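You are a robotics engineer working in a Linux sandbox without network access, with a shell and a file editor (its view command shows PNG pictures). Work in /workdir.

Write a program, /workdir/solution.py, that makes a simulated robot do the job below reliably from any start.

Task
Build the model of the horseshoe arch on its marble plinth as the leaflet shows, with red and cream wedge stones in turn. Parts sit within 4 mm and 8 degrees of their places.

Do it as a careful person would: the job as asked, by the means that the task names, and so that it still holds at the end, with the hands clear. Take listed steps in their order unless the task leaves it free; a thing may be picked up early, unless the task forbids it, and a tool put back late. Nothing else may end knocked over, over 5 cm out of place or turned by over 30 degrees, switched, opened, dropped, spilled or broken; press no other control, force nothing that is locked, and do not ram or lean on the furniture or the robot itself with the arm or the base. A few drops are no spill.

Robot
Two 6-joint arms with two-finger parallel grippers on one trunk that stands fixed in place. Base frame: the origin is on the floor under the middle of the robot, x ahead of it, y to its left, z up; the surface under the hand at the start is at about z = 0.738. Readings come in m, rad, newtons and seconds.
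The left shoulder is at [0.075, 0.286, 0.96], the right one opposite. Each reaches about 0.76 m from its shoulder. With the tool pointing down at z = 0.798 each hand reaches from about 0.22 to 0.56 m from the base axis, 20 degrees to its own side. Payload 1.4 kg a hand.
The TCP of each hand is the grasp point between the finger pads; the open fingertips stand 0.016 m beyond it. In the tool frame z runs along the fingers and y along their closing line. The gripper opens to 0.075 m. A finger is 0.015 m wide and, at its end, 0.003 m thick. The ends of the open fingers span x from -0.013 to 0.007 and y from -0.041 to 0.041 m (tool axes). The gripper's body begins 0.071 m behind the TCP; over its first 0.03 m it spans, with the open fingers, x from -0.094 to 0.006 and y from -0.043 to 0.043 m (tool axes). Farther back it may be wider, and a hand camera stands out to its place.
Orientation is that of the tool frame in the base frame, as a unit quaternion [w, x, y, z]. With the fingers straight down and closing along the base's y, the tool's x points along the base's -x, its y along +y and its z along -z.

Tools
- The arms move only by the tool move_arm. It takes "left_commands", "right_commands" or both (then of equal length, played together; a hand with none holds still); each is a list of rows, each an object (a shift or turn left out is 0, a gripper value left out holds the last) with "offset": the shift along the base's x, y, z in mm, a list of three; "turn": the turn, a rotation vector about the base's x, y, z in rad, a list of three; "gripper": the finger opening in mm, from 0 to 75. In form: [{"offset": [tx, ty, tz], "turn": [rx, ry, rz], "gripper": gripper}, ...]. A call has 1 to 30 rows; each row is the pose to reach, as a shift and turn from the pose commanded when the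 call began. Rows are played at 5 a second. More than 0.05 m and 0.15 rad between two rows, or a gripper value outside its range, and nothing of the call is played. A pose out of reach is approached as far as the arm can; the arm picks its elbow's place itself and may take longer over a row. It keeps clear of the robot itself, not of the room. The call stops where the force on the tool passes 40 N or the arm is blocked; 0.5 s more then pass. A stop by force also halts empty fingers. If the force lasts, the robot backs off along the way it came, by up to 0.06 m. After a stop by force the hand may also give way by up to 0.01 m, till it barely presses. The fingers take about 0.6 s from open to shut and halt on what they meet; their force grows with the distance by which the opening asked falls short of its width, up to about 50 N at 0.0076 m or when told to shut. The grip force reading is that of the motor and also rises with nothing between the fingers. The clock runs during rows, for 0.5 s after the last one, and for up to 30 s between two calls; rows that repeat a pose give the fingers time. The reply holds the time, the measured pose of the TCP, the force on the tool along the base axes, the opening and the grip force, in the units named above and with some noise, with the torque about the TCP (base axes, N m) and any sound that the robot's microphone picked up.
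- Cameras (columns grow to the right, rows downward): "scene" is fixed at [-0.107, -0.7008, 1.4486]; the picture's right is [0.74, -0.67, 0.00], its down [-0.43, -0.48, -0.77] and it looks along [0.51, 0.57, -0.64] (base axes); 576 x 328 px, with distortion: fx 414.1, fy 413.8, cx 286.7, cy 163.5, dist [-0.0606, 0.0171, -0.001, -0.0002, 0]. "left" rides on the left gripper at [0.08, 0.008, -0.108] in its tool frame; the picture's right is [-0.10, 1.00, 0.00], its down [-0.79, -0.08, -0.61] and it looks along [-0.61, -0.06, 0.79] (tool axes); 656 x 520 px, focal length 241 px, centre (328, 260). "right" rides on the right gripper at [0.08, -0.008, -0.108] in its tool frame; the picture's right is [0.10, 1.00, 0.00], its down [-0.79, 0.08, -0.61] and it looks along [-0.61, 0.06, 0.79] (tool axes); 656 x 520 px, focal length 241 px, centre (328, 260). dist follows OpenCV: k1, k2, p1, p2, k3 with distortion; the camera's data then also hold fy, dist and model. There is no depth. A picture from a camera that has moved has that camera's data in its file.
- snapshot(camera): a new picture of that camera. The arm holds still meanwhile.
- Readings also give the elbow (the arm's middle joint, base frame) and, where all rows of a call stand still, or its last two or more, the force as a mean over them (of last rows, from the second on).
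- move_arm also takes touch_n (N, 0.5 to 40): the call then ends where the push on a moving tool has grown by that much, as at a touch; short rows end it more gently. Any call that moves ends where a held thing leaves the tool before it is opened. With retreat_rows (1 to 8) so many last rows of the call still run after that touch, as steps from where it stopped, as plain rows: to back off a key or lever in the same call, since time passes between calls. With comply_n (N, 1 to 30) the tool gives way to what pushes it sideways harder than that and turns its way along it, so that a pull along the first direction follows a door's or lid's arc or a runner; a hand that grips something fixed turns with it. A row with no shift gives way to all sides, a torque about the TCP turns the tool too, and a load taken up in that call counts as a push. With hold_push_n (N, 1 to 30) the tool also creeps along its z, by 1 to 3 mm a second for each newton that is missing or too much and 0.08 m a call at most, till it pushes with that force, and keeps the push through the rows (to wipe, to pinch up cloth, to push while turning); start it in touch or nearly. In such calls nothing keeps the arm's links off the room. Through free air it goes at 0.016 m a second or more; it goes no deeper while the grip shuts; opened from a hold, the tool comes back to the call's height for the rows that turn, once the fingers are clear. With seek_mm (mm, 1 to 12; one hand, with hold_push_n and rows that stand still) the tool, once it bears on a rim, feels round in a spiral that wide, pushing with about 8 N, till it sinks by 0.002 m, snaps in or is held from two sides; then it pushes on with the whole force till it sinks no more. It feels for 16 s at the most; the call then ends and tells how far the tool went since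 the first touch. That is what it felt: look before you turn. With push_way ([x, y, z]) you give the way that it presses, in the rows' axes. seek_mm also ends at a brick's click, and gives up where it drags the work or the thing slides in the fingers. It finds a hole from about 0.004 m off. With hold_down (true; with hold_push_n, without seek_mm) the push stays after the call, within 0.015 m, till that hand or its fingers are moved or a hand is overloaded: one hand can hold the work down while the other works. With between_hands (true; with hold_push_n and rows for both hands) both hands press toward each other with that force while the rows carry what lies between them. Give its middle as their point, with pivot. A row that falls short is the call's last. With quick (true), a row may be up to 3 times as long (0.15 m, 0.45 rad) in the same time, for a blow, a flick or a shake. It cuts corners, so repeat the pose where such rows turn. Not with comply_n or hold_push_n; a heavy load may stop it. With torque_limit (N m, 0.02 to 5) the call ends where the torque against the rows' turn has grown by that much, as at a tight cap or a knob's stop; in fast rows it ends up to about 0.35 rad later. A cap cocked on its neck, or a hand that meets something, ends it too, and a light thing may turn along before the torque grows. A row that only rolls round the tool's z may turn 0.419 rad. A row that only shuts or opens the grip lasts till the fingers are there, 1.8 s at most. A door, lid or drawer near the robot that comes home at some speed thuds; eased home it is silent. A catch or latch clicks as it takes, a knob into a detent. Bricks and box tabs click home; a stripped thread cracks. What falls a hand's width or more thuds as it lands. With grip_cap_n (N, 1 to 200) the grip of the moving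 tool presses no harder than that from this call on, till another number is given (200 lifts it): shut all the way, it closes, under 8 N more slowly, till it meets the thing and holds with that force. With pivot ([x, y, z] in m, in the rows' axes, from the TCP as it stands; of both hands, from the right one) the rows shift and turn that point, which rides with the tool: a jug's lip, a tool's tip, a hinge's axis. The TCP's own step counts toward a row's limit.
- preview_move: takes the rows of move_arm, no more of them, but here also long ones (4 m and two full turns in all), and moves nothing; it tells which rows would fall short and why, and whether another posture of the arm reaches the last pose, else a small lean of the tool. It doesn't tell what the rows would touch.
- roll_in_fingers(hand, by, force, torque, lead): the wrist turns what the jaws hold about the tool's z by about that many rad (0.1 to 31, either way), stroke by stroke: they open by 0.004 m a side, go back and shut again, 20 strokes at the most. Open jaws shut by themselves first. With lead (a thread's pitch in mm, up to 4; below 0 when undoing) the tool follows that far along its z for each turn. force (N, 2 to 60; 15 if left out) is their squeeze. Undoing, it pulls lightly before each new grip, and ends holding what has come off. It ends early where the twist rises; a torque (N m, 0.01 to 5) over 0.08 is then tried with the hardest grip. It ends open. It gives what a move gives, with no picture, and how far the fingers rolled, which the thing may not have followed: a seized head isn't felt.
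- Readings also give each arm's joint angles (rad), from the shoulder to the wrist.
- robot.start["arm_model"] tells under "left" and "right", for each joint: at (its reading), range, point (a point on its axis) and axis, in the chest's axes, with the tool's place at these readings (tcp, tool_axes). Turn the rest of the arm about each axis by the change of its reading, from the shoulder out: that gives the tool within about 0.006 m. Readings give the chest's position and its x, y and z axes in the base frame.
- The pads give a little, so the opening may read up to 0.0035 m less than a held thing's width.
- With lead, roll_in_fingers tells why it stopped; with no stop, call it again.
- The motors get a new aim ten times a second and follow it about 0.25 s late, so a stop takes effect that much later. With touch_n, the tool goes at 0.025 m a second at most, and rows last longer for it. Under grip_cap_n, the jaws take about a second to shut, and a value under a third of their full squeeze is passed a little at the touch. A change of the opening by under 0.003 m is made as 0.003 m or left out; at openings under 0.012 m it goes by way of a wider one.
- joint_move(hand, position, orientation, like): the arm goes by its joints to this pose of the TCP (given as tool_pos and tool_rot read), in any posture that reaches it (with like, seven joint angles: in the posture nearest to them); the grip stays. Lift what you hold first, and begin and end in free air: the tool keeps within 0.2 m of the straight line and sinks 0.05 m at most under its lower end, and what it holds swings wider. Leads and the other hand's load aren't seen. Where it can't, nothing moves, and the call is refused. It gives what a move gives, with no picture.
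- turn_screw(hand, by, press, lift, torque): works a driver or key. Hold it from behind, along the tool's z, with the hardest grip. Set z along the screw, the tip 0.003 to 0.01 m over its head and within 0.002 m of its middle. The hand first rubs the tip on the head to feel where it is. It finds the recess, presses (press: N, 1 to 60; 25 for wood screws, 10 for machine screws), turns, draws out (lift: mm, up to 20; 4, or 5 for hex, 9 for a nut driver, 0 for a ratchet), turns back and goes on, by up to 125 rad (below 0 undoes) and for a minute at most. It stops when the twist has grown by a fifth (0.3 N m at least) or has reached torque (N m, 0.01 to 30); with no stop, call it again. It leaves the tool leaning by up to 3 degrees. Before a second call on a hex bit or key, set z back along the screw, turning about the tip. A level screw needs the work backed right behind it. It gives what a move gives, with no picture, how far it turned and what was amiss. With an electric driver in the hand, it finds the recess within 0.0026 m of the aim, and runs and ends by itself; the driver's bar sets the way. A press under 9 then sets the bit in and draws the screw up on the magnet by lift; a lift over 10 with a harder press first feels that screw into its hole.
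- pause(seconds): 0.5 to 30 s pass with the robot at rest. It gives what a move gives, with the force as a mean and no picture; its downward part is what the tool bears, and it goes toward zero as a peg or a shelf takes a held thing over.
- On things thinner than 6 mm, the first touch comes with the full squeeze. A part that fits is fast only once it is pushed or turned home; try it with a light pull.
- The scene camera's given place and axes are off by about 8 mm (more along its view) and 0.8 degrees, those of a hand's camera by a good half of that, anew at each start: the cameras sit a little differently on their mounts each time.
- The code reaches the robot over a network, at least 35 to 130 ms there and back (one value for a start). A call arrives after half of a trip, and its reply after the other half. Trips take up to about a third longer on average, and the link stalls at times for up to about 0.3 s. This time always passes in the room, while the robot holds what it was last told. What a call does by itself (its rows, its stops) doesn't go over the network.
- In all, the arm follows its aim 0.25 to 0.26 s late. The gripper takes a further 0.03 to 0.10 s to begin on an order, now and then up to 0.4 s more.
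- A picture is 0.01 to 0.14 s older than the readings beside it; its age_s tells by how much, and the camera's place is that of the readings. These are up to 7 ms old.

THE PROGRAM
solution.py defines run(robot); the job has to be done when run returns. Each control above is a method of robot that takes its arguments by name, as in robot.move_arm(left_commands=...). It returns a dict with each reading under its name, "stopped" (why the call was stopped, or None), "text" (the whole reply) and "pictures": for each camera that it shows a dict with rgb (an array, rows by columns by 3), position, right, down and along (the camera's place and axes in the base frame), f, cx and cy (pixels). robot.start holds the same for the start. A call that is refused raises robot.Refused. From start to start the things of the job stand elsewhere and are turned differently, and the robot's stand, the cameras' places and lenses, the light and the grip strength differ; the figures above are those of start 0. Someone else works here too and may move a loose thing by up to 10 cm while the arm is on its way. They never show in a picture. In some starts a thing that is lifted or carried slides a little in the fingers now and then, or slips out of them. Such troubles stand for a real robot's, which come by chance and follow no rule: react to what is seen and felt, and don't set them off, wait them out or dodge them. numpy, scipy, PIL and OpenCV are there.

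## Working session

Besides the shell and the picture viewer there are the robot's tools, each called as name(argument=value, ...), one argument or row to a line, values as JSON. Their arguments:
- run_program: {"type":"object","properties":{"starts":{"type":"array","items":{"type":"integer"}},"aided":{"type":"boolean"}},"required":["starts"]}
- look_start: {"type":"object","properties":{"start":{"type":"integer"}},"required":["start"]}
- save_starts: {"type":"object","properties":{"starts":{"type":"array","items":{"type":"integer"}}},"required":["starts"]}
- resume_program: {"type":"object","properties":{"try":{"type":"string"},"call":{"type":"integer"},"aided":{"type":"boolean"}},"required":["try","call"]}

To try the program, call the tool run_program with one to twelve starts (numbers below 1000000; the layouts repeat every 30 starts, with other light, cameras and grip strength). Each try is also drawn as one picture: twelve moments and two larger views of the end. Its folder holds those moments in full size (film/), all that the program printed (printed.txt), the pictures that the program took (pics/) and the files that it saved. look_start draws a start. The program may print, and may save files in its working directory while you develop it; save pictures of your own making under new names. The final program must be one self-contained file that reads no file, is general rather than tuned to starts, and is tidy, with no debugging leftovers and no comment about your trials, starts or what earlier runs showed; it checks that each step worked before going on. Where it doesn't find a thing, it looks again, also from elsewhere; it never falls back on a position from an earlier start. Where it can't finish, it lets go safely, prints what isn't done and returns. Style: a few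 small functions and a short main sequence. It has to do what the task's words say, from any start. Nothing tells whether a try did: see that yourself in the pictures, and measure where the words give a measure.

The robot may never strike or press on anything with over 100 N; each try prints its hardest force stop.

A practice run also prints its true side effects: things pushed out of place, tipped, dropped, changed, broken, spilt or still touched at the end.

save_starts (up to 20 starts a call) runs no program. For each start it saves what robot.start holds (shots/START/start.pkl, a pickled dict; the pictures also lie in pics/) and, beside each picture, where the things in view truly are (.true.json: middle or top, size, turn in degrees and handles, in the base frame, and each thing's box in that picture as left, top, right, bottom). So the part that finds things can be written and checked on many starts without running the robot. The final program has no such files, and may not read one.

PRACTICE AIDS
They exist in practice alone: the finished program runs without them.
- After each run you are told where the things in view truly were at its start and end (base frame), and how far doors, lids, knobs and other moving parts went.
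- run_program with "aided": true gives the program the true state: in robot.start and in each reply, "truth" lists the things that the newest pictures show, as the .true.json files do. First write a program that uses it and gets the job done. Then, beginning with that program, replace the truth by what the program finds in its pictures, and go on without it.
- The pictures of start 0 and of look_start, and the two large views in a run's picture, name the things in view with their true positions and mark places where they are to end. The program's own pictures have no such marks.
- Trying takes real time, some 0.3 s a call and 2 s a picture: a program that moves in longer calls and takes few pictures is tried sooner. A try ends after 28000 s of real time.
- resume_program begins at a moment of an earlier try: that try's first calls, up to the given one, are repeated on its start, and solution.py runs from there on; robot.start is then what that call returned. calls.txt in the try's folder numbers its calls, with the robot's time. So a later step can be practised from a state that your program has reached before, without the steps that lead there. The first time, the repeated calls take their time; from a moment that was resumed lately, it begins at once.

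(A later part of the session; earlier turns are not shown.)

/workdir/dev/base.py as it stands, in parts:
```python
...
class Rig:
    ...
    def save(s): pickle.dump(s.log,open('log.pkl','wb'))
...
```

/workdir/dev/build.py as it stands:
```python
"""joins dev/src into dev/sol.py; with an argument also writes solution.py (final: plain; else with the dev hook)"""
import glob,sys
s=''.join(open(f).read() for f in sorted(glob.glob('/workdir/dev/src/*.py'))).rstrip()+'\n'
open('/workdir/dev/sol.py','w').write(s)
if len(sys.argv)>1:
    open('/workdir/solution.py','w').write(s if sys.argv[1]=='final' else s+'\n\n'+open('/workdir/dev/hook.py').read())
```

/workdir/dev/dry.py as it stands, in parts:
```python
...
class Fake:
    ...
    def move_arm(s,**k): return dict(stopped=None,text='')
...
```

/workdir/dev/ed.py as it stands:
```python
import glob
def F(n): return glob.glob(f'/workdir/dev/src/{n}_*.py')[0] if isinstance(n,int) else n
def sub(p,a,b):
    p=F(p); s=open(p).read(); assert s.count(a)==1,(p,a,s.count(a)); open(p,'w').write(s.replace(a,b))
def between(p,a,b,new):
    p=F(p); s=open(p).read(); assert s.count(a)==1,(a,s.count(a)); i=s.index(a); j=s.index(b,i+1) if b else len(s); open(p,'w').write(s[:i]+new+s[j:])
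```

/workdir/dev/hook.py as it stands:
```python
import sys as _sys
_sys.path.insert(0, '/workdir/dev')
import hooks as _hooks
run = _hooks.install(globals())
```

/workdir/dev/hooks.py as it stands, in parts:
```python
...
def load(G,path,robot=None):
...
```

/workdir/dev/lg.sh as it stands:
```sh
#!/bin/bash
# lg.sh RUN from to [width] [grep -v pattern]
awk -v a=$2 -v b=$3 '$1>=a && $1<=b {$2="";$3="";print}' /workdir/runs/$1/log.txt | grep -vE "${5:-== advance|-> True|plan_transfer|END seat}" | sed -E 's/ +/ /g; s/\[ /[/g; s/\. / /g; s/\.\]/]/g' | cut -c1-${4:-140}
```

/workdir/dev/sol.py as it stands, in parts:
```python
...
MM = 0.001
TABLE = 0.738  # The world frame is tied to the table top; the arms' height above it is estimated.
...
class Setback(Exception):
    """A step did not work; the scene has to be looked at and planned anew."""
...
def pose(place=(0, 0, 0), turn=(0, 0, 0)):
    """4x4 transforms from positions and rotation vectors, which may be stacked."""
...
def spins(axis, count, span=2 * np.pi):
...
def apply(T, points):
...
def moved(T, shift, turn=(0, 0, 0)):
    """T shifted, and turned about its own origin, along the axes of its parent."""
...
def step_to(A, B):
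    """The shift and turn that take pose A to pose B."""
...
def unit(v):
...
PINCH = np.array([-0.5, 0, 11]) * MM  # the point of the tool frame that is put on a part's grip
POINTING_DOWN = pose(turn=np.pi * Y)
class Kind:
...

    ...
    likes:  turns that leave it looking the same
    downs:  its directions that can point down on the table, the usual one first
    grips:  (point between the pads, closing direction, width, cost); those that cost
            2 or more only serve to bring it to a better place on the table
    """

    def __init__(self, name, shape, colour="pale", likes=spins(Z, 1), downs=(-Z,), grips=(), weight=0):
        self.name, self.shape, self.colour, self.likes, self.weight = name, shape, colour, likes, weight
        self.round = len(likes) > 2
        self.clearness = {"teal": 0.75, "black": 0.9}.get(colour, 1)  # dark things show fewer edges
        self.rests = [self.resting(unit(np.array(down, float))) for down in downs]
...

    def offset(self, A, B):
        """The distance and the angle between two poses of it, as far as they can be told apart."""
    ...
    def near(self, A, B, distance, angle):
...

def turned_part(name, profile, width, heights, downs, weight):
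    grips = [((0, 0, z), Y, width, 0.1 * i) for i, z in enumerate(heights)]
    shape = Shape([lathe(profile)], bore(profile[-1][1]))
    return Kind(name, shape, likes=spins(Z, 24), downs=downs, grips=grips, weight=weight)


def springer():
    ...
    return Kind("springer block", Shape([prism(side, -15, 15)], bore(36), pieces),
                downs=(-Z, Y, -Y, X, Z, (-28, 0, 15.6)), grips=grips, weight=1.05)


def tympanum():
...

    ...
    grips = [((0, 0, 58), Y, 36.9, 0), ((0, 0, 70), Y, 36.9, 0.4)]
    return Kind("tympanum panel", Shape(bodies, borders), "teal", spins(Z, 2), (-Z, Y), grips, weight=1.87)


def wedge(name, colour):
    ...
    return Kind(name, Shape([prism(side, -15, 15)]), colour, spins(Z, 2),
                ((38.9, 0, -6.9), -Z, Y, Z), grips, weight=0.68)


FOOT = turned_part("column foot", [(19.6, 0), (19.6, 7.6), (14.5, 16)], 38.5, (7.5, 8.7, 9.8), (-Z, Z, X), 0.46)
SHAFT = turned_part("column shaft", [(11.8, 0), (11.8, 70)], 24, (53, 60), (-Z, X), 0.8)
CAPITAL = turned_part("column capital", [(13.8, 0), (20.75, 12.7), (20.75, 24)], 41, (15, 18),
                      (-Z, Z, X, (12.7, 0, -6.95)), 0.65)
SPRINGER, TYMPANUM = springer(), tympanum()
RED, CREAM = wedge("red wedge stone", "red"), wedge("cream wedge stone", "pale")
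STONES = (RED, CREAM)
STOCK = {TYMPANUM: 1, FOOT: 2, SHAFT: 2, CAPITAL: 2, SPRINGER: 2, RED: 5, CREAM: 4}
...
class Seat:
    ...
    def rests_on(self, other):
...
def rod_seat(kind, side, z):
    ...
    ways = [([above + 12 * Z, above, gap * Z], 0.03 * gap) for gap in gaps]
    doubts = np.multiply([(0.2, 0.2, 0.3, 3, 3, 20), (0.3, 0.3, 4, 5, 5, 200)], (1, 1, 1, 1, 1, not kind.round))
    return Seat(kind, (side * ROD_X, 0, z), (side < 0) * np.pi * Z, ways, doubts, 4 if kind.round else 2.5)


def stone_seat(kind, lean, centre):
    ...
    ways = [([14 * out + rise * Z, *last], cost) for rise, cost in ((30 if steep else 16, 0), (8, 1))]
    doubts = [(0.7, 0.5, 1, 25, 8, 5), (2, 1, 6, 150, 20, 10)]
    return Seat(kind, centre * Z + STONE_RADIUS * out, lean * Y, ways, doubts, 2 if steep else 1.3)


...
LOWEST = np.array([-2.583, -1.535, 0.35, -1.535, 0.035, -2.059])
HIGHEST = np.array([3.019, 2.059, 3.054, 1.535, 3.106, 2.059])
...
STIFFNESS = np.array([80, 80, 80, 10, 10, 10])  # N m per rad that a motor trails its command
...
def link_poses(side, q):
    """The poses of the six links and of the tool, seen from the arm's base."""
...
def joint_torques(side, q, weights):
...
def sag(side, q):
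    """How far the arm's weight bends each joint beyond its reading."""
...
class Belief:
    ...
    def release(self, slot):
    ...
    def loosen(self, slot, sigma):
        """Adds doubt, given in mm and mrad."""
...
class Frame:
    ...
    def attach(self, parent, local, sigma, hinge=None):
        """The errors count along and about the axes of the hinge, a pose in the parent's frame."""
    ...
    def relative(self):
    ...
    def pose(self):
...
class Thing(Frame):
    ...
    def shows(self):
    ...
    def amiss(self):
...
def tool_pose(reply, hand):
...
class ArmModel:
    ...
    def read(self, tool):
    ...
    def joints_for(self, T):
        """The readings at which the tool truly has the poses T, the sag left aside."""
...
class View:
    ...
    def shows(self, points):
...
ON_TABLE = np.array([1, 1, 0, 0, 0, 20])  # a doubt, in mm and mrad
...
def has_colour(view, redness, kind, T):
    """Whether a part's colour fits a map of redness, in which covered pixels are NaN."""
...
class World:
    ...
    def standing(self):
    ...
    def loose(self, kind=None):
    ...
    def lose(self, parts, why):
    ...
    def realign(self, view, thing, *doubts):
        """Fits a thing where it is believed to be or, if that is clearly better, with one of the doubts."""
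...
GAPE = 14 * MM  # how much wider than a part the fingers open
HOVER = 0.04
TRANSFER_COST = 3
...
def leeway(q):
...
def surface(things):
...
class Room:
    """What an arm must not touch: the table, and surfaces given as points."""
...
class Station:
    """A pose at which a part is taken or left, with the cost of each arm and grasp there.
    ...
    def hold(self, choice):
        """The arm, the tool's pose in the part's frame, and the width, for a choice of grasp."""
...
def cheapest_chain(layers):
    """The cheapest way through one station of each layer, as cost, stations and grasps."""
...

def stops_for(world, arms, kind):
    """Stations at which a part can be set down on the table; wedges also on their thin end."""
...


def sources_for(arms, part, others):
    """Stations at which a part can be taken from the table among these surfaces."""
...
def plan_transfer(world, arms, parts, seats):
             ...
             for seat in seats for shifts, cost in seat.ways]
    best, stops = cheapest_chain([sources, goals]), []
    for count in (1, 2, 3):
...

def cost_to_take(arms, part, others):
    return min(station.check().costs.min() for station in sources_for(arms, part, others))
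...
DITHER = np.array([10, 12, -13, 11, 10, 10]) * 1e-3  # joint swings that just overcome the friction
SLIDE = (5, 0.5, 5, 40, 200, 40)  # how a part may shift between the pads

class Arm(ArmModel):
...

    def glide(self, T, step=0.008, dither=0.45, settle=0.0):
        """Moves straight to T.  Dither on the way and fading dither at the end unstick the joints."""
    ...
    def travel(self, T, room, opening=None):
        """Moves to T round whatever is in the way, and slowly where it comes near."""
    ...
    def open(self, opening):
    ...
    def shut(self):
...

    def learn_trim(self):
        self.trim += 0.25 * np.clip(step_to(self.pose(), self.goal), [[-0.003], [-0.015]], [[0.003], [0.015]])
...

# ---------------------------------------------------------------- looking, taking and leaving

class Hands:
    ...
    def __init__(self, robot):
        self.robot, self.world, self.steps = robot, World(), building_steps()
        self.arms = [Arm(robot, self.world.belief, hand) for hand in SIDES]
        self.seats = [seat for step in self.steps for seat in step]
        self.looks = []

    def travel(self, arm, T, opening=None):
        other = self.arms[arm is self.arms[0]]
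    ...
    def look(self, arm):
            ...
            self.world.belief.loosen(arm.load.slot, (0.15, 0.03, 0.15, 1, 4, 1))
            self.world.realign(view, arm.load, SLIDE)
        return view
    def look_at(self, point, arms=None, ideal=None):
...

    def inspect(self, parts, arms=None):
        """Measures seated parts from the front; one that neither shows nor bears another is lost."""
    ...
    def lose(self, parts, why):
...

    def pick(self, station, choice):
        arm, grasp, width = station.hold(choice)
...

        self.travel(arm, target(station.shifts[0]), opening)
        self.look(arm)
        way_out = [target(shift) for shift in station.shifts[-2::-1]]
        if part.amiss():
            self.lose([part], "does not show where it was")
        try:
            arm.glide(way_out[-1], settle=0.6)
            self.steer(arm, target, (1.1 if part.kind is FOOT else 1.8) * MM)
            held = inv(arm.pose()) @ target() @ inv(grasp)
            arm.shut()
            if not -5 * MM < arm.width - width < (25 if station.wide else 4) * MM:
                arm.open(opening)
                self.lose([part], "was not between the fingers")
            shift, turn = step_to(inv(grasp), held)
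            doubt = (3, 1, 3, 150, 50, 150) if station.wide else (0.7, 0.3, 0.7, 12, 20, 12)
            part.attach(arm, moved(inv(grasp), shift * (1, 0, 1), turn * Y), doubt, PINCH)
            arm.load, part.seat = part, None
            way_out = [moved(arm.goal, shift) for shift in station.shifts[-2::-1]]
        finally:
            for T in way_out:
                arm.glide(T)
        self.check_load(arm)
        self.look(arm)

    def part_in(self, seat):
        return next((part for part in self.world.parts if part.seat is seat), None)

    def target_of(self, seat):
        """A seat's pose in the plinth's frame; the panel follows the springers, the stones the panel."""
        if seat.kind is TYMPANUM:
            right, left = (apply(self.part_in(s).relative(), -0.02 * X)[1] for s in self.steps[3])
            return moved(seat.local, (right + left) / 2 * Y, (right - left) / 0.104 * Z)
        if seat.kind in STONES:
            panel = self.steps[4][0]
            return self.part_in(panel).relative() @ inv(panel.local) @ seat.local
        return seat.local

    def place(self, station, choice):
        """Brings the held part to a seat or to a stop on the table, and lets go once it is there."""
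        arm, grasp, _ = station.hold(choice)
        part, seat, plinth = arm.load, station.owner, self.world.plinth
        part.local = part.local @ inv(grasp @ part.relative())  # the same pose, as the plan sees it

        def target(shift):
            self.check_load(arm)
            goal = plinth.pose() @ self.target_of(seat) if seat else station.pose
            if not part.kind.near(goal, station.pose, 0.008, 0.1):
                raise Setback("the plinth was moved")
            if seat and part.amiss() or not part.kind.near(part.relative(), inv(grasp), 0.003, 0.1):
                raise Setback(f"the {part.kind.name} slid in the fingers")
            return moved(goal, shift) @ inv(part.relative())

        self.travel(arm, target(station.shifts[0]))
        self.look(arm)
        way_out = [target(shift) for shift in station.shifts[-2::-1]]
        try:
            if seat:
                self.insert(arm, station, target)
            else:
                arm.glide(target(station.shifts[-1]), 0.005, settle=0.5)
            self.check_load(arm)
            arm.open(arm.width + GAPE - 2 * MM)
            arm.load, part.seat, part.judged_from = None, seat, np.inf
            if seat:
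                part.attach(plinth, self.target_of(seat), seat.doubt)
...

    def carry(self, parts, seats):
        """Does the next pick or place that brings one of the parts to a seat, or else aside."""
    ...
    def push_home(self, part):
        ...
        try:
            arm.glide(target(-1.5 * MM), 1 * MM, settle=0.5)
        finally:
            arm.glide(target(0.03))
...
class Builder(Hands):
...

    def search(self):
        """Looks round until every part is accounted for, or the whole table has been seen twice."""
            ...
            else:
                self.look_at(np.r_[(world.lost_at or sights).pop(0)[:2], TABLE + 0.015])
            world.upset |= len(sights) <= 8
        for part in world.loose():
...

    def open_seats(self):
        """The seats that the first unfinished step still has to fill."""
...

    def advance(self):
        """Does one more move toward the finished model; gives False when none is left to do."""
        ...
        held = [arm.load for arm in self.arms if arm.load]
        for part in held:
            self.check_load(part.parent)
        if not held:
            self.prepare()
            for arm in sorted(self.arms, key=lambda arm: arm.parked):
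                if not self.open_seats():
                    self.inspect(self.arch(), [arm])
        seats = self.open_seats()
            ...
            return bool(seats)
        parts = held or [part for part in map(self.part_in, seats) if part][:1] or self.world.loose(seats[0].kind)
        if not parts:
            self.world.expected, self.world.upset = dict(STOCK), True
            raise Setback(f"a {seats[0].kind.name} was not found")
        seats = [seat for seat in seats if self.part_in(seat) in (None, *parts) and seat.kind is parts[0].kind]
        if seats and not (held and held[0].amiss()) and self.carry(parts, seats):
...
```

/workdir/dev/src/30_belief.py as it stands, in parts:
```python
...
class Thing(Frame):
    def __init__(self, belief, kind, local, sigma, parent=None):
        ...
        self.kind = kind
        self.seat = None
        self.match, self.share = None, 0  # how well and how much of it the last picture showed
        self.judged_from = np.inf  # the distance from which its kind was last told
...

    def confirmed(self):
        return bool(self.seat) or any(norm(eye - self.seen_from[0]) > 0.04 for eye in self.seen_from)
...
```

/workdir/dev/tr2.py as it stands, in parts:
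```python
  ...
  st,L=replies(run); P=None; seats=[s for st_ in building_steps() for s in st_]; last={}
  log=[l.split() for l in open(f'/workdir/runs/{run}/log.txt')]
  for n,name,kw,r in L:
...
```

```bash
cd /workdir/dev; export OMP_NUM_THREADS=1; cat > /tmp/e3.py <<'E'
from ed import *
between(50,'def stops_for(','def sources_for(','''def stops_for(world, arms, kind, rests, gap):
    """Stations at which a part can be let go over the table, by that gap, in one of the resting poses."""
    points = surface(world.standing())
    room = Room(points)
    return [Station(kind, pose(spot) @ heading @ rest, arms, room, (HOVER * Z, gap * Z), min(i, 1))
            for spot in free_spots(world, kind, points) for i, rest in enumerate(rests)
            for heading in spins(Z, 1 if kind.round and abs(rest[2, 2]) > 0.9 else 12)]


''')
between(50,'    best, stops = cheapest_chain([sources, goals]), []','def cost_to_take','''    best = cheapest_chain([sources, goals])
    usual = kind.rests[:2 if kind in STONES else 1]
    for rests, gap in ((usual, 0.5 * MM), (kind.rests[:kind.steady] if world.upset else usual, 4 * MM)):
        stops = []
        for count in (1, 2, 3):
            if best[0] > (count + 1.5) * TRANSFER_COST:
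                stops = stops or stops_for(world, arms, kind, rests, gap)
                layers = [sources] + [stops] * count + [goals] * bool(seats)
                best = min(best, cheapest_chain(layers), key=lambda plan: plan[0])
        if best[1]:
            break
    return best[1:]


''')
sub(20,'''    downs:  its directions that can point down on the table, the usual one first
''','''    downs:  its directions that can point down on the table, the usual one first
    steady: in how many of these it can be set down
''')
sub(20,'grips=(), weight=0):','steady=1, grips=(), weight=0):')
sub(20,'        self.round = len(likes) > 2\n','        self.round, self.steady = len(likes) > 2, steady\n')
sub(20,'heights, downs, weight):','heights, downs, steady, weight):')
sub(20,'downs=downs, grips=grips,','downs=downs, steady=steady, grips=grips,')
sub(20,'downs=(-Z, Y, -Y, X, Z, (-28, 0, 15.6)), grips','downs=(-Z, X, Z, Y, -Y, (-28, 0, 15.6)), steady=5, grips')
sub(20,'(-Z, Y), grips, weight','(-Z, Y), grips=grips, weight')
sub(20,'-Z, Y, Z), grips, weight','-Z, Y, Z), steady=4, grips=grips, weight')
sub(20,'(-Z, Z, X), 0.46)','(-Z, Z, X), 3, 0.46)')
sub(20,'(-Z, X), 0.8)','(-Z, X), 2, 0.8)')
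sub(20,'-6.95)), 0.65)','-6.95)), 3, 0.65)')

between(60,'SLIDE = (','    def glide(self','''SLIDES = (5, 0.3, 5, 5, 20, 5), (8, 0.5, 8, 40, 200, 40)  # how a part may shift, or also turn, between the pads


class Arm(ArmModel):
    """Moves an arm to true poses."""

    def __init__(self, robot, world, hand):
        super().__init__(world.belief, hand, robot.start)
        self.robot, self.world = robot, world
        self.command, self.goal = tool_pose(robot.start, hand), self.pose()
        self.unsure = 0  # how far the command is in doubt since a stop, from 0 to 1
        self.load, self.parked = None, False
        self.borne = []  # the weights that the commands make up for
        self.failures = []  # tool poses at which a step did not work
        self.rest = self.socket @ pose(turn=self.side * Z) @ pose((0.25, 0, 0.07), -0.2 * Y) @ POINTING_DOWN

    def send(self, poses, opening=None, **options):
        """Commands poses as they are read; gives the pose reached and why the robot stopped."""
        grip = {} if opening is None else {"gripper": float(min(opening / MM, 75))}
        rows = [{"offset": (shift / MM).tolist(), "turn": turn.tolist(), **grip}
                for shift, turn in zip(*step_to(self.command, poses))]
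        try:
            reply = self.robot.move_arm(**{self.hand + "_commands": rows}, **options)
        except self.robot.Refused as refusal:
            return self.command, f"a move was refused: {refusal}"
        reached = tool_pose(reply, self.hand)
        self.read(reached)
        self.width, self.command, self.parked = reply[self.hand + "_width"], poses[-1], False
        if reply["stopped"]:
            self.command, self.unsure = reached, 1
        return reached, reply["stopped"] or ""

    def play(self, poses, opening=None, **options):
        """Like send, for any number of poses; raises a Setback if the arm is held up or loses its load."""
        for first in range(0, len(poses), 30):
            reached, stop = self.send(poses[first:first + 30], opening, **options)
            shift, turn = step_to(self.command, reached)
            if norm(shift) > 0.05:
                share = np.linspace(0.1, 1, 10)[:, None]
                stop = self.send(moved(self.command, share * shift, share * turn))[1] or "the arm fell short"
            if self.load and (self.width < 12 * MM or "left the tool" in stop):
                part, self.load, self.borne, self.goal = self.load, None, [], self.pose()
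                self.open(part.kind.widths[0] + GAPE)
                self.world.lose([part], "slipped out of the fingers")
            if stop:
                self.goal = self.pose()
                raise Setback(stop)

    def posture(self, T):
        """The joint angles to command for true tool poses that lie close together."""
        q = self.joints_for(T)
        middle = q.reshape(-1, 6).mean(0)
        return q - sag(self.side, middle) - joint_torques(self.side, middle, self.borne) / STIFFNESS

    def follow(self, postures, goal, opening=None):
        self.goal = goal
        limited = postures.clip(LOWEST * (1, 1, 0, 1, 1, 1), HIGHEST)
        self.play(self.socket @ link_poses(self.side, limited)[:, -1], opening)

''')
between(60,'    def learn_trim(self):','# ---------------------------------------------------------------- looking','''    def settle_at(self, T):
        """Comes to rest at T; after a stop, where it ends up tells from which pose the robot counts."""
        self.glide(T, 0.006, settle=1)
        miss = np.clip(step_to(T, self.pose()), [[-0.006], [-0.02]], [[0.006], [0.02]])
        self.command = moved(self.command, *self.unsure * miss)
        self.unsure /= 1 + self.unsure


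''')
sub(60,'Arm(robot, self.world.belief, hand)','Arm(robot, self.world, hand)')
sub(60,'''        self.looks = []
''','''        self.looks = []
        self.unchecked = False  # whether a hand has been at the arch since it was last inspected
''')
sub(60,'realign(view, arm.load, SLIDE)','realign(view, arm.load, *SLIDES)')
between(60,'    def inspect(self','    def pick(self','''    def part_in(self, seat):
        return next((part for part in self.world.parts if part.seat is seat), None)

    def sits(self, seat):
        part = self.part_in(seat)
        angle = 0.09 if seat.kind is SPRINGER and part in self.arch() else 0.12
        return bool(part) and seat.kind.near(part.relative(), seat.local, 3.2 * MM, angle)

    def arch(self):
        """The seated parts that can still be knocked out of place."""
        seats = self.seats[8:] if self.part_in(self.seats[8]) else self.steps[3]
        return [part for part in map(self.part_in, seats) if part]

    def guides(self, seat):
        """The parts that a part has to be fitted into on its way to the seat."""
        return list(map(self.part_in, {TYMPANUM: self.steps[3], RED: self.steps[4], CREAM: self.steps[4]}.get(seat.kind, [])))

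    def target_of(self, seat, shift=0 * Z):
        """A seat's pose in the plinth's frame: the panel enters where the springers are, the stones follow the panel."""
        guides = [part.relative() for part in self.guides(seat)]
        if seat.kind is TYMPANUM and shift[2] > 0.01:
            right, left = (apply(T, -0.02 * X)[1] for T in guides)
            return moved(seat.local, (right + left) / 2 * Y, (right - left) / 0.104 * Z)
        return guides[0] @ inv(self.seats[8].local) @ seat.local if seat.kind in STONES else seat.local

    def measure(self, view, part, seat):
        """Takes a part to be on the seat, and fits it from there; gives whether it shows."""
        home = self.target_of(seat)
        part.attach(self.world.plinth, home, seat.doubts[0], home)
        part.seat = seat
        if view:
            self.world.realign(view, part, seat.doubts[1])
        return bool(view) and part.shows() and (part.kind is not RED or has_colour(view, view.redness, RED, part.pose()))

    def inspect(self, parts, arms=None):
        """Measures seated parts from the front.  It takes two views to call one out of place, three to call it lost."""
        doubted, astray, absent = list(parts), [], []
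        for attempt in range(4):
            view = doubted and self.look_at(np.mean([part.middle() for part in doubted], 0), None if attempt else arms,
                                            apply(self.world.plinth.pose(), (0, -0.25, 0.27)))
            for part in doubted[:] if view else ():
                if not self.measure(view, part, part.seat):
                    absent += [part] * (part.share > 0.3)
                elif self.sits(part.seat) or part in astray:
                    doubted.remove(part)
                else:
                    astray.append(part)
        self.unchecked = False
        gone = [part for part in doubted if absent.count(part) > 2 and not any(
            other.seat.rests_on(part.seat) for other in parts if other not in doubted)]
        if gone:
            self.world.lose(gone, "is not on its seat")

    def steer(self, arm, target, tolerance, tries=2):
        """Brings the tool to target(), which every picture tells better."""
        for _ in range(tries):
            if leeway(arm.joints_for(target())) < -0.03:
                raise Setback("the place is out of reach")
            arm.settle_at(target())
            self.look(arm)
            shift, turn = step_to(arm.pose(), target())
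            if np.hypot(norm(shift * (1, 1, 0.6)), 0.04 * norm(turn)) < tolerance:
                break

''')
between(60,'''        self.travel(arm, target(station.shifts[0]), opening)''','    def carry(self','''        self.travel(arm, target(station.shifts[0]), opening)
        view = self.look(arm)
        self.unchecked |= bool(part.seat)
        if part in self.world.loose() and not part.shows():
            self.world.realign(view, part, 10 * ON_TABLE)
            if part.amiss():
                self.world.lose([part], "does not show where it was")
        way_out = [target(shift) for shift in station.shifts[-2::-1]]
        try:
            arm.glide(way_out[-1], settle=0.6)
            self.steer(arm, target, (1.1 if part.kind is FOOT else 1.8) * MM)
            held = inv(arm.pose()) @ target() @ inv(grasp)
            arm.shut()
            if not -5 * MM < arm.width - width < (25 if station.wide else 4) * MM:
                arm.open(opening)
                self.world.lose([part], "was not between the fingers")
            shift, turn = step_to(inv(grasp), held)
            doubt = (3, 1, 3, 150, 50, 150) if station.wide else (0.7, 0.3, 0.7, 12, 20, 12)
            part.attach(arm, moved(inv(grasp), shift * (1, 0, 1), turn * Y), doubt, pose(PINCH))
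            arm.load, part.seat = part, None
            arm.borne = [(6, apply(part.relative(), part.kind.shape.middle), part.kind.weight)]
            way_out = [moved(arm.goal, shift) for shift in station.shifts[-2::-1]]
        finally:
            for T in way_out:
                arm.glide(T)
        self.look(arm)

    def place(self, station, choice):
        """Brings the held part to a seat or to a stop on the table, and lets go once it is there."""
        arm, grasp, _ = station.hold(choice)
        part, seat, plinth = arm.load, station.owner, self.world.plinth
        part.local = part.local @ inv(grasp @ part.relative())  # the same pose, as the plan sees it

        def target(shift):
            goal = plinth.pose() @ self.target_of(seat, shift) if seat else station.pose
            if not part.kind.near(goal, station.pose, 0.008, 0.1):
                raise Setback("the plinth was moved")
            if seat and part.amiss() or not part.kind.near(part.relative(), inv(grasp), 0.005, 0.2):
                raise Setback(f"the {part.kind.name} slid in the fingers")
            return moved(goal, shift) @ inv(part.relative())

        self.travel(arm, target(station.shifts[0]))
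        view = self.look(arm)
        for guide in self.guides(seat) if seat else ():
            self.world.belief.loosen(guide.slot, 0.5 * guide.seat.doubts[0])
            self.world.realign(view, guide, guide.seat.doubts[1])
            if guide.kind is SPRINGER and not self.sits(guide.seat):
                self.unchecked = True
                raise Setback("a springer block is turned")
        way_out = [target(shift) for shift in station.shifts[-2::-1]]
        try:
            if seat:
                self.unchecked = True
                self.insert(arm, station, target)
            else:
                arm.glide(target(station.shifts[-1]), 0.005, settle=0.5)
            arm.release()
            part.attach(None, station.pose, 1.5 * ON_TABLE)
            part.judged_from = np.inf
            if seat:
                self.measure(None, part, seat)
        finally:
            for T in way_out:
                arm.glide(T)
        view = self.look(arm)
        if seat and not (part.kind.round and self.measure(view, part, seat) and self.sits(seat)):
            self.inspect([part] if part.kind.round else self.arch(), [arm])

    def insert(self, arm, station, target):
        """Takes the held part onto its rod or into its groove; where it does not enter, aims anew."""
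        seat, (aim, home) = station.owner, station.shifts[1:]
        way, deep = unit(aim - home), norm(aim - home) > 0.02
        entered, slack = (aim - 0.013 * way, 3.5 * MM) if deep else (home, seat.slack)
        for aside in np.outer((0, 0, 1, -1, 2, -2), self.world.plinth.pose()[:3, 1] * MM):
            self.steer(arm, lambda: target(aim + aside), 1.3 * MM)
            if self.advance_to(arm, target, entered + aside, way, slack):
                if not deep or self.advance_to(arm, target, home, way, seat.slack):
                    return
                break
        raise Setback(f"the {station.kind.name} did not go in")

    def advance_to(self, arm, target, shift, way, slack):
        """Moves in against the way, gently; gives whether the part got to the shift."""
        stride = 5 * MM if arm.load.kind is TYMPANUM else 1.5 * MM  # a lingering panel would turn the springers
        for beyond in (0, 1 * MM, 2 * MM):
            T = target(shift - beyond * way)
            arm.glide(T, max(stride, norm(step_to(arm.goal, T)[0]) / 20), settle=0.5)
            self.look(arm)
            short = step_to(target(shift) @ pose(PINCH), arm.pose() @ pose(PINCH))[0]
            if short @ way < slack and norm(short) < slack + 3 * MM:
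                return True
            if short @ way > 5 * MM and beyond:
                break
        return False

''')
sub(60,'''    def settle_at(self''','''    def release(self):
        """Gives the load's weight over to what it rests on, and opens."""
        self.borne = []
        self.glide(self.goal, dither=0)
        self.load = None
        self.send(np.array([self.command]), self.width + GAPE)

    def settle_at(self''')
between(60,'''            arm.shut()
            end = moved(arm.goal, shift)''','''        finally:
            arm.open(width + GAPE)''','''            arm.shut()
            start = arm.pose()
            for _ in range(4):
                rest = shift - step_to(start, arm.pose())[0] * (1, 1, 0)
                if rest @ unit(shift) > 3 * MM:
                    arm.glide(moved(arm.goal, rest), 0.003)
            shift = step_to(start, arm.pose())[0] * (1, 1, 0)
            arm.glide(moved(start, shift), 0.003)
''')
sub(60,'''        for part in held:
            self.check_load(part.parent)
        if not held:
            self.prepare()
''','''        if not held:
            if self.unchecked:
                self.inspect(self.arch())
            self.prepare()
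''')
E
python - < /tmp/e3.py; python build.py; python -m pyflakes sol.py 2>&1 | head
```

```text
python3.13: No module named pyflakes
```

```bash
cd /workdir/dev; export OMP_NUM_THREADS=1; cat > /tmp/e4.py <<'E'
from ed import *
sub(30,'        self.seat = None\n','        self.seat, self.astray = None, False  # astray: found to be off its seat\n')
between(60,'''    def sits(self, seat):
        part = self.part_in(seat)
        angle = 0.09''','    def arch(self)','')
sub(30,'''    def confirmed(self):''','''    def in_place(self):
        return self.kind.near(self.relative(), self.seat.local, 3.2 * MM, 0.09 if self.kind is SPRINGER else 0.12)

    def confirmed(self):''')
between(60,'''    def sits(self, seat):''','    def open_seats','''    def sits(self, seat):
        part = self.part_in(seat)
        return bool(part) and not part.astray

''')
sub(60,'''                elif self.sits(part.seat) or part in astray:
                    doubted.remove(part)
''','''                elif part.in_place() or part in astray:
                    doubted.remove(part)
                    part.astray = not part.in_place()
''')
sub(60,'doubted, astray, absent = list(parts), [], []','doubted, astray, absent = [part for part in parts if not part.astray], [], []')
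sub(60,'''            if guide.kind is SPRINGER and not self.sits(guide.seat):
                self.unchecked = True
''','''            if guide.kind is SPRINGER and not guide.in_place():
                guide.astray = True
''')
sub(60,'self.measure(view, part, seat) and self.sits(seat))','self.measure(view, part, seat) and part.in_place())')
sub(60,'arm.load, part.seat = part, None','arm.load, part.seat, part.astray = part, None, False')
sub(60,'''        try:
            arm.glide(target(-1.5 * MM), 1 * MM, settle=0.5)''','''        self.unchecked, part.astray = True, False
        try:
            arm.glide(target(-1.5 * MM), 1 * MM, settle=0.5)''')
sub(60,'''        self.unchecked |= bool(part.seat)
        if part in self.world.loose() and not part.shows():
''','''        if part.seat:
            self.unchecked, part.astray = True, part.astray and not part.amiss()
            if part.amiss():
                raise Setback(f"the {part.kind.name} does not show where it was")
        elif part in self.world.parts and not part.shows():
''')
sub(60,'''                self.look_at(np.r_[(world.lost_at or sights).pop(0)[:2], TABLE + 0.015])
''','''                self.find_seated(self.look_at(np.r_[(world.lost_at or sights).pop(0)[:2], TABLE + 0.025]))
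''')
sub(60,'''    def search(self):''','''    def find_seated(self, view):
        """Notes lost parts that have come to lie on an open seat."""
        world = self.world
        for seat in self.open_seats() if world.upset else ():
            if seat.kind in world.missing() and not self.part_in(seat):
                part = Thing(world.belief, seat.kind, seat.local, 0)
                if self.measure(view, part, seat) and part.share > 0.5:
                    world.parts.append(part)
                    self.inspect([part])
                else:
                    world.belief.release(part.slot)

    def search(self):''')
sub(60,'''        parts = held or [part for part in map(self.part_in, seats) if part][:1] or self.world.loose(seats[0].kind)
''','''        parts = held or [part for part in map(self.part_in, seats) if part][:1] or self.supply(seats[0].kind)
''')
sub(60,'''        if not parts:
            self.world.expected, self.world.upset = dict(STOCK), True
            raise Setback(f"a {seats[0].kind.name} was not found")
''','')
sub(60,'''    def advance(self):''','''    def supply(self, kind):
        """The loose parts of a kind; one that has fallen onto the plinth goes first."""
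        parts = self.world.loose(kind)
        if not parts:
            self.world.expected, self.world.upset = dict(STOCK), True
            raise Setback(f"a {kind.name} was not found")
        return [part for part in parts if apply(part.pose(), kind.shape.corners)[:, 2].min() > TABLE + 0.01] or parts

    def advance(self):''')
E
python - < /tmp/e4.py; python build.py; cat dry.py | head -60; cat tall.sh; cat tp.py | head -40
```

```text
import sys; sys.path[:0]=['/workdir/dev','/workdir/tmp','/workdir']
from base import *
import solution, json
class Fake:
    start=pickle.load(open('/workdir/shots/0/start.pkl','rb')); start['truth']=json.load(open('/workdir/shots/0/pics/000_right.true.json'))['things']
    def move_arm(s,**k): return dict(stopped=None,text='')
    def snapshot(s,camera): return dict(pictures={camera:None})
os.chdir('/workdir/tmp'); solution.run(Fake()); print('ok')
cd /workdir/dev; export OMP_NUM_THREADS=1; python build.py; python tplan.py 0 2 4 6 8 10 12 14 16 18 20 22 24 26 58 34 65 74 > /tmp/o1 2>&1 & python tplan.py 1 3 5 7 9 11 13 15 17 19 21 23 25 27 29 37 51 55 57 > /tmp/o2 2>&1; wait; cat /tmp/o1 /tmp/o2 | sort -n | cut -c1-260
"""replay of logged pictures through the perception"""
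import sys,pickle,time; sys.path.insert(0,'/workdir/dev')
from sol import *
import sol
np.set_printoptions(precision=1,suppress=True,linewidth=200)
def overlay(world,view,rgb):
    im=rgb[:,:,::-1].copy()
    for t,o in world.outlines(view,world.things()+[view.arm.outline]*(view.arm.width>.0745),world.belief.root()).items():
        for u in np.round(o[0]).astype(int): im[u[1],u[0]]=(0,255,0) if (t.match or 0)>FAIR_MATCH else (255,0,255)
        cv2.putText(im,f"{t.kind.name.replace('column ','')[:2]}{100*(t.match or 0):.0f}",tuple(map(int,o[0].max(0)*[1,0]+o[0].mean(0)*[0,1])),0,.4,(255,255,0),1)
    return im
def compare(world,truth):
    P=[t for t in truth if 'plinth' in t['name']][-1]; W=world.plinth.pose()
    A=pose(P['centre'][:2]+[TABLE],np.radians(P['yaw'])*Z)
    if A[:3,0]@W[:3,0]<0: A=A@PLINTH.likes[1]
    A=A@inv(W); out=[]; err=[]; used=set()
    for t in truth:
        if 'plinth' in t['name'] or 'leaf' in t['name']: continue
        p=min(world.parts,key=lambda p:norm(apply(A,p.middle())[:2]-t['centre'][:2])); d=norm(apply(A,p.middle())[:2]-t['centre'][:2])
        T=A@p.pose(); dy=(np.degrees(np.arctan2(-T[0,1],T[1,1]))-t['yaw']+90)%180-90
        if d>.02: out.append(f"MISS {t['name']} {t['centre'][:2]}"); continue
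        used.add(p); err.append(d*1000)
        if p.kind.name!=t['name']: out.append(f"WRONG {t['name']} as {p.kind.name} {p.judged_from:.2f}")
        elif not p.kind.round and abs(dy)>6: out.append(f"YAW {t['name']} {dy:.0f} {p.judged_from:.2f}")
    return f"err {np.max(err):.1f} extra {[(p.kind.name[:3],p.confirmed()) for p in world.parts if p not in used]} "+'; '.join(out)
if __name__=='__main__':
  for run in sys.argv[1:]:
    L=pickle.load(open(f'/workdir/runs/{run}/log.pkl','rb')); w=World(); t0=time.time()
    st=L[0].get('start') or pickle.load(open(f"/workdir/shots/{run.split('start')[1]}/start.pkl",'rb'))
    arms={h:ArmModel(w.belief,h,st) for h in SIDES}; ims=[]
    order=[5,4,3,2,1,0,6,7,8,14,13,12,11,10,9,15,16,17] if run[:3]=='010' else range(len(L))
    if run=='010_start37': order=[9,10,11,12,13,14,15,16,17,6,5,4,3,2,1,0,7,8]
    for i in order:
        l=L[i]; v=w.observe(arms[l['hand']],l['pic'],True); ims.append(overlay(w,v,l['pic']['rgb'])[:380])
    truth=list({(t['name'],tuple(t['centre'])):t for l in L for t in l['truth']}.values())
    print(run,f'{time.time()-t0:.0f}s',len(w.parts),'leaflet',w.leaflet and (inv(w.plinth.pose())@w.leaflet.pose())[:2,3]*100,[k.name for k in w.missing()],w.plinth and w.parts and compare(w,truth))
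    for k in range(0,len(ims)-5,6): cv2.imwrite(f'/workdir/tmp/p{k//6}.png',np.vstack([np.hstack(ims[k:k+3]),np.hstack(ims[k+3:k+6])]))
```

```bash
cd /workdir/dev; export OMP_NUM_THREADS=1; cat > tin.py <<'E'
"""replays the last picture of each arch inspection"""
from st import *
import ts,re
rows=[]
for run in sys.argv[1:]:
    P=pictures(run); C=calls(run); inv_={n:i for i,n in C.items()}; TR={n:O for n,O,T,Pl in ts.track(run)}
    cps=checkpoints(run); ns=[int(l.split()[0]) for l in open(f'/workdir/runs/{run}/log.txt') if '  arch s' in l]
    for n in ns:
        if n not in cps or n not in inv_: continue
        b=state(run,n)
        if not b.arch(): continue
        v=see(b,P,inv_[n]); out=[]
        for p in b.arch():
            i=b.seats.index(p.seat); ok=b.measure(v,p,p.seat)
            est=(apply(p.relative(),p.kind.shape.middle)-apply(p.seat.local,p.kind.shape.middle))*1e3
            tr=TR[n].get(i,(np.full(3,np.nan),0,0))
            rows.append(np.r_[i,ok,p.in_place(),p.match or 0,p.share,est,tr[0]])
            good=norm(tr[0])<3.5
            if (ok and p.in_place())!=good and (np.isfinite(tr[0][0]) or not ok): out.append(f"s{i} ok{int(ok)} m{p.match or 0:.2f}/{p.share:.1f} est{est} true{tr[0]}")
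        if out: print(run[-2:],n,inv_[n],*out)
A=np.array(rows); g=(norm(A[:,8:],axis=1)<3.5)&(A[:,1]>0)
print(len(A),'good',g.sum(),'err sd',(A[g,5:8]-A[g,8:]).std(0),'mean',(A[g,5:8]-A[g,8:]).mean(0),'match pct',np.percentile(A[g,3],[2,10,50])*100)
E
python tin.py 018_start6{0,1,4} 016_start{0,12} > /tmp/o1 2>&1 & python tin.py 018_start6{6,7,8} 017_start9 015_start{0,12,9} > /tmp/o2 2>&1; wait; cat /tmp/o1 /tmp/o2 | cut -c1-260
```

```text
60 479 193 s16 ok1 m0.75/0.7 est[-0.4 -3.2  1.9] true[ 0.4 -1.9 -0.1]
61 721 311 s7 ok1 m0.77/1.0 est[-1.1  1.6 -0.5] true[-0.9  2.  -0. ]
64 413 164 s6 ok1 m0.63/1.0 est[ 1.  -1.7 -0.3] true[ 0.5 -1.8  0. ]
Traceback (most recent call last):
  File "/workdir/dev/tin.py", line 6, in <module>
    P=pictures(run); C=calls(run); inv_={n:i for i,n in C.items()}; TR={n:O for n,O,T,Pl in ts.track(run)}
  File "/workdir/dev/st.py", line 11, in pictures
    st,L=replies(run); out={}; w={h:st[h+'_width'] for h in SIDES}
         ~~~~~~~^^^^^
  File "/workdir/dev/ctl.py", line 5, in replies
    f=open(f'/workdir/runs/{run}/replies.pkl','rb'); st=pickle.load(f); L=[]
FileNotFoundError: [Errno 2] No such file or directory: '/workdir/runs/016_start0/replies.pkl'
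t9 786 25 s12 ok1 m0.79/0.4 est[-1.5 -2.   0.5] true[-3.9 -0.8 -1.5] s16 ok1 m0.77/0.6 est[-0.9 -1.6 -0.6] true[-2.7 -1.  -2.1]
243 good 164 err sd [0.6 0.9 0.5] mean [-0.2 -0.9  0.9] match pct [65.5 73.2 87.7]
```

```bash
cd /workdir/dev; export OMP_NUM_THREADS=1; python - <<'E'
from ed import *
sub('tin.py',"est,tr[0]])","est,tr[0],b.world.belief.mean[p.slot]*1e3,int(run.split('start')[1]),n])")
between('tin.py',"A=np.array(rows)",None,"np.save(f'/tmp/tin{sys.argv[1][-1]}.npy',np.array(rows))\n")
E
python tin.py 018_start6{0,1,4} 015_start{0,12} > /tmp/o1 2>&1 & python tin.py 018_start6{6,7,8} 017_start9 015_start9 > /tmp/o2 2>&1; wait
python - <<'E'
from ctl import *
import ts
A=np.r_[np.load('/tmp/tin0.npy'),np.load('/tmp/tin6.npy')]
for i in range(6,18):
    a=A[(A[:,0]==i)&np.isfinite(A[:,8])]
    if len(a): print(i,len(a),'true med',np.median(a[:,8:11],0),'sd',a[:,8:11].std(0),'| err',np.median(a[:,5:8]-a[:,8:11],0),(a[:,5:8]-a[:,8:11]).std(0),'| slot',np.median(a[:,11:14],0),abs(a[:,11:17]).max(0))
a=A[np.isfinite(A[:,8])&(A[:,0]>8)]
R=np.array([ts.SE[int(i)].local[:3,:3].T@t for i,t in zip(a[:,0],a[:,8:11])])
for k in np.argsort(-R[:,2])[:12]: print(a[k,[17,18,0]],R[k],a[k,11:17])
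print((A[:,1]==0).sum(),np.isnan(A[:,8]).sum())
E
```

```text
6 14 true med [ 0.2 -0.4  0. ] sd [0.6 0.5 0. ] | err [ 0.   0.2 -0.1] [0.4 0.4 0.2] | slot [ 0.1 -0.1 -0.1] [  0.7   0.3   0.3   1.    2.4 304.1]
7 16 true med [ 0.3 -0.3  0. ] sd [0.7 0.7 0. ] | err [-0.5  0.2 -0.2] [0.5 0.4 0.2] | slot [ 0.2  0.  -0.2] [  0.7   0.2   0.5   1.9   4.1 385.3]
8 61 true med [ 1.  -0.2 -0.3] sd [0.8 0.8 0.4] | err [-0.2 -0.9  1. ] [0.5 0.8 0.6] | slot [ 0.5 -1.3  0.8] [ 0.9  2.1  1.1  5.   2.3 19.1]
9 21 true med [ 1.2 -0.1 -0.4] sd [0.8 0.8 0. ] | err [-0.7 -1.7  1.3] [0.6 0.8 0.3] | slot [-0.   0.1  0.6] [ 0.7  0.3  2.2 14.3  1.7  3.4]
10 51 true med [-1.  -0.9 -0.4] sd [1.5 2.1 0.4] | err [ 0.4 -0.6  1. ] [0.7 1.7 0.6] | slot [-0.2 -0.1  1.1] [  1.8   1.    7.9 277.1  16.1   4.6]
11 38 true med [ 0.9 -0.5 -0.6] sd [0.7 0.8 0. ] | err [-0.5 -0.9  0.7] [0.4 0.7 0.2] | slot [ 0.4 -0.  -0.6] [ 0.9  0.3  1.  28.7  3.9  5. ]
12 1 true med [-3.9 -0.8 -1.5] sd [0. 0. 0.] | err [ 2.5 -1.2  2. ] [0. 0. 0.] | slot [-1.  -0.9  1.7] [1.  0.9 1.7 8.7 0.4 3.5]
13 14 true med [ 0.6 -0.2 -0.3] sd [0.6 1.1 0.5] | err [-0.3 -0.5  0.1] [0.6 0.9 0.9] | slot [ 0.6  0.  -0.9] [ 0.9  0.2  1.3 37.4  3.5  3.9]
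14 9 true med [ 0.5 -2.  -0.3] sd [0.5 0.7 0.3] | err [ 0.1  0.3 -0.2] [0.2 0.5 0.3] | slot [-0.7 -0.  -0.9] [ 1.2  0.2  1.3 11.   1.   3.4]
15 10 true med [ 1.  -1.4 -0.1] sd [0.6 1.  0.5] | err [-0.6 -0.6  0.3] [0.4 0.7 0.5] | slot [ 0.4 -0.  -1.1] [ 1.1  0.2  1.5 20.8  3.3  1.9]
16 10 true med [ 1.2 -1.2 -0.1] sd [1.2 1.  0.6] | err [-0.3 -0.7  0.6] [0.7 0.8 0.9] | slot [-0.2 -0.1 -0.9] [ 1.7  1.2  1.9 31.8 11.  18.6]
17 2 true med [ 0.  -0.5 -0.6] sd [0.  0.5 0. ] | err [ 1.3 -0.8  0.1] [0.2 1.3 0.1] | slot [ 0.7 -0.1 -1.2] [ 1.1  0.1  1.5 10.1  8.8  3. ]
[ 66. 765.  10.] [-1.7 -3.1  7.5] [-1.8  0.   7.9 37.1 -7.3  0.2]
[ 68. 784.  10.] [-1.   2.5  3.8] [ -0.2   0.    2.9 -29.   -2.3   0.9]
[ 68. 852.  10.] [-1.   2.5  3.8] [ -0.1  -0.4   1.9 -26.4   4.    1.1]
[ 68. 941.  10.] [-1.   1.5  3.5] [-0.2 -0.4  2.4 -9.4  1.6  0.6]
[ 68. 919.  10.] [-1.   0.5  3.3] [-0.1 -0.4  1.5  0.2  0.4  0.8]
[ 68. 328.  10.] [-1.   8.8  3.3] [0. 0. 0. 0. 0. 0.]
[ 67. 684.  10.] [-0.9 -2.   3.1] [-0.1 -0.3  2.1 -3.8  0.3  0.6]
[  9. 786.   9.] [0.9 0.3 3.1] [  0.2   0.1   2.2 -10.5  -1.5   1. ]
[  9. 786.  12.] [-3.3 -0.8  2.6] [-1.  -0.9  1.7 -8.7 -0.4 -3.5]
[ 68. 784.   9.] [0.8 2.4 2.6] [-0.7  0.2  0.  -0.  -0.8  0.6]
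[  68. 1083.   10.] [-0.8  1.7  2.6] [-0.1 -0.4  1.6 -2.7  1.1  0.7]
[  68. 1061.   10.] [-0.8  1.7  2.6] [-0.1 -0.4  1.2 -1.2  0.3  0.9]
5 94
```

```bash
cd /workdir/dev; export OMP_NUM_THREADS=1; python - <<'E'
from ed import *
sub(20,"[(0.7, 0.5, 1, 25, 8, 5),","[(0.7, 0.5, 1.5, 25, 8, 5),")
between(30,"    def in_place(self):","    def confirmed",'''    def in_place(self):
        """Whether it is near enough to its seat; the depth, which pictures tell worst, counts least."""
        shift = apply(self.relative() - self.seat.local, self.kind.shape.middle) * (1, 0.4, 0.9)
        angle = self.kind.offset(self.relative(), self.seat.local)[1]
        return norm(shift) < 2.8 * MM and angle < (0.09 if self.kind is SPRINGER else 0.12)

''')
E
python build.py x; python tin.py 018_start68 | cut -c1-200; python - <<'E'
import numpy as np
np.set_printoptions(precision=1,suppress=True,linewidth=200)
A=np.load('/tmp/tin8.npy'); print(A[A[:,0]==10][::4,[18,2,5,6,7,8,9,10]])
E
nproc; rm -f /workdir/STOP
```

```text
68 784 302 s9 ok1 m0.77/0.4 est[-0.3 -1.3  1.1] true[ 2.7  2.4 -0.4]
[[ 328.     1.     0.9   -0.8    0.9   -3.4    8.8   -0.4]
 [ 455.     1.    -1.    -0.9    1.    -0.5    1.3   -0.4]
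 [ 566.     1.    -1.1   -1.3    1.2   -1.5    1.    -0.4]
 [ 877.     1.    -2.    -1.1    0.7   -2.5    0.8   -0.4]
 [1016.     1.    -1.5   -1.4    1.1   -1.7    2.    -0.4]]
1
```

```bash
cd /workdir/dev; export OMP_NUM_THREADS=1; python - <<'E'
from ed import *
sub(20,"(2, 1, 6, 150, 20, 10)]","(2, 1, 6, 150, 20, 10), (2, 7, 8, 350, 20, 20)]")
sub(20,"np.multiply([(0.2, 0.2, 0.3, 3, 3, 20), (0.3, 0.3, 4, 5, 5, 200)], (1, 1, 1, 1, 1, not kind.round))","""np.multiply([(0.2, 0.2, 0.3, 3, 3, 20), (0.3, 0.3, 2, 5, 5, 200), (0.3, 0.3, 8, 5, 5, 700)],
                         (1, 1, 1, 1, 1, not kind.round))""")
sub(60,"realign(view, part, seat.doubts[1])","realign(view, part, *seat.doubts[1:])")
sub(60,"realign(view, guide, guide.seat.doubts[1])","realign(view, guide, *guide.seat.doubts[1:])")
E
python build.py x; python tin.py 018_start68 018_start60 | cut -c1-200; python - <<'E'
import numpy as np
np.set_printoptions(precision=1,suppress=True,linewidth=200)
A=np.load('/tmp/tin8.npy'); print(A[A[:,0]==10][:3,1:])
E
./lg.sh 018_start68 310 335 170
```

```text
68 784 302 s9 ok1 m0.77/0.4 est[-0.3 -1.3  1.1] true[ 2.7  2.4 -0.4]
[[   0.     1.     0.4    0.7    0.9   -0.8    0.9   -3.4    8.8   -0.4    0.     0.     0.     0.     0.     0.    68.   328. ]
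 [   1.     0.     0.8    0.7   -1.    -0.     1.7   -2.7    5.9   -0.4    0.3    1.     1.7 -276.7  -15.6   -4.7   68.   383. ]
 [   1.     1.     0.8    0.6   -0.7   -1.1    0.7   -0.5    1.3   -0.4   -0.4   -0.2    1.5   -6.     0.8    1.5   68.   411. ]]
310 pic127 l off [4.9 -2.6 -1.7] [-8 -45 -5] w29.4 n18 mar 0.57/0.2 red 0.90/0.6 tym 0.47/0.8 load [0 0.2 -0 -3.1 -6.2 -5 ]
312 pic128 l off [-0.9 -0.7 -3.2] [-1 1 -4] w29.4 n18 mar 0.60/0.2 red 0.93/0.6 tym 0.32/0.7 LOW tympanum[492 -54] load [0.1 0.1 -0.1 -4.3 -6.4 -6.8]
314 pic129 l off [1.5 -1.8 -1.6] [-4 -7 -2] w29.4 n18 mar 0.62/0.2 red 0.93/0.6 tym 0.43/0.7 load [0.1 0.1 -0.1 -5.6 -7 -8.2]
314 advance_to left [0 0 1] [234 900 368] 0.0013
316 pic130 l off [1.7 7.3 0.5] [10 -2 7] w29.4 n18 mar 0.68/0.2 red 0.94/0.6 tym 0.35/0.7 LOW tympanum[492 -54] load [0.1 0.1 -0.2 -5.9 -7.6 -9.1]
318 pic131 l off [1.5 3 0.8] [6 -1 4] w29.4 n18 mar 0.73/0.2 red 0.90/0.6 tym 0.39/0.7 LOW tympanum[492 -54] load [0 0.1 -0.1 -6.2 -8.6 -9.8]
320 pic132 l off [0.9 1.7 1.1] [6 -4 1] w29.4 n18 mar 0.70/0.2 red 0.82/0.6 tym 0.55/0.8 load [0.5 0.1 -1.3 -5.2 -33.5 -9.7]
324 pic133 l off [20.2 -4.3 -7.1] [-27 -115 -4] w41.7 n18 mar 0.54/0.3 red 0.17/0.8 spr 0.29/0.3 LOW red[512 16] tympanum[492 -54]
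324 inspect [tympanum[492 -54] red[474 -126] red[512 16]] [left]
324 look_at [493 -55 920] [left] [251 11 1008]
326 pic134 l off [2.5 1.5 4.4] [-9 -2 6] w41.4 n18 mar 0.94/0.2 tym 1.10/1.0 red 0.89/0.6 LOW red[512 16]
326 look_at [512 18 922] None [251 10 1008]
328 pic135 l off [1.3 0.9 4.9] [-14 -0 -3] w41.4 n18 mar 0.80/0.3 tym 1.13/1.0 red 0.56/0.7
328 arch s8[1.,-1.4,1.,]1m113 s9[2.5,-0.3,0.6]1m87 s10[-0.1,-0.5,3.1]19m58
328 -> [[St(red [511 17 921]) St(red [512 17 918])] [640]]
328 pick St(red [511 17 921]) 640 right tilt 41 grip [0 -0 4] w30 cost 2.1 q [33 37 72 30 76 -21]
331 pic136 r off [1.8 -0 7 ] [8 -14 -3] w44.5 n18 mar 0.47/0.1 red 0.32/0.4 spr 0.82/0.2
334 pic137 r off [7.6 3.1 13.4] [20 -44 -2] w44.5 n18 mar 0.31/0.1 red 0.52/0.3 spr 0.68/0.2
```

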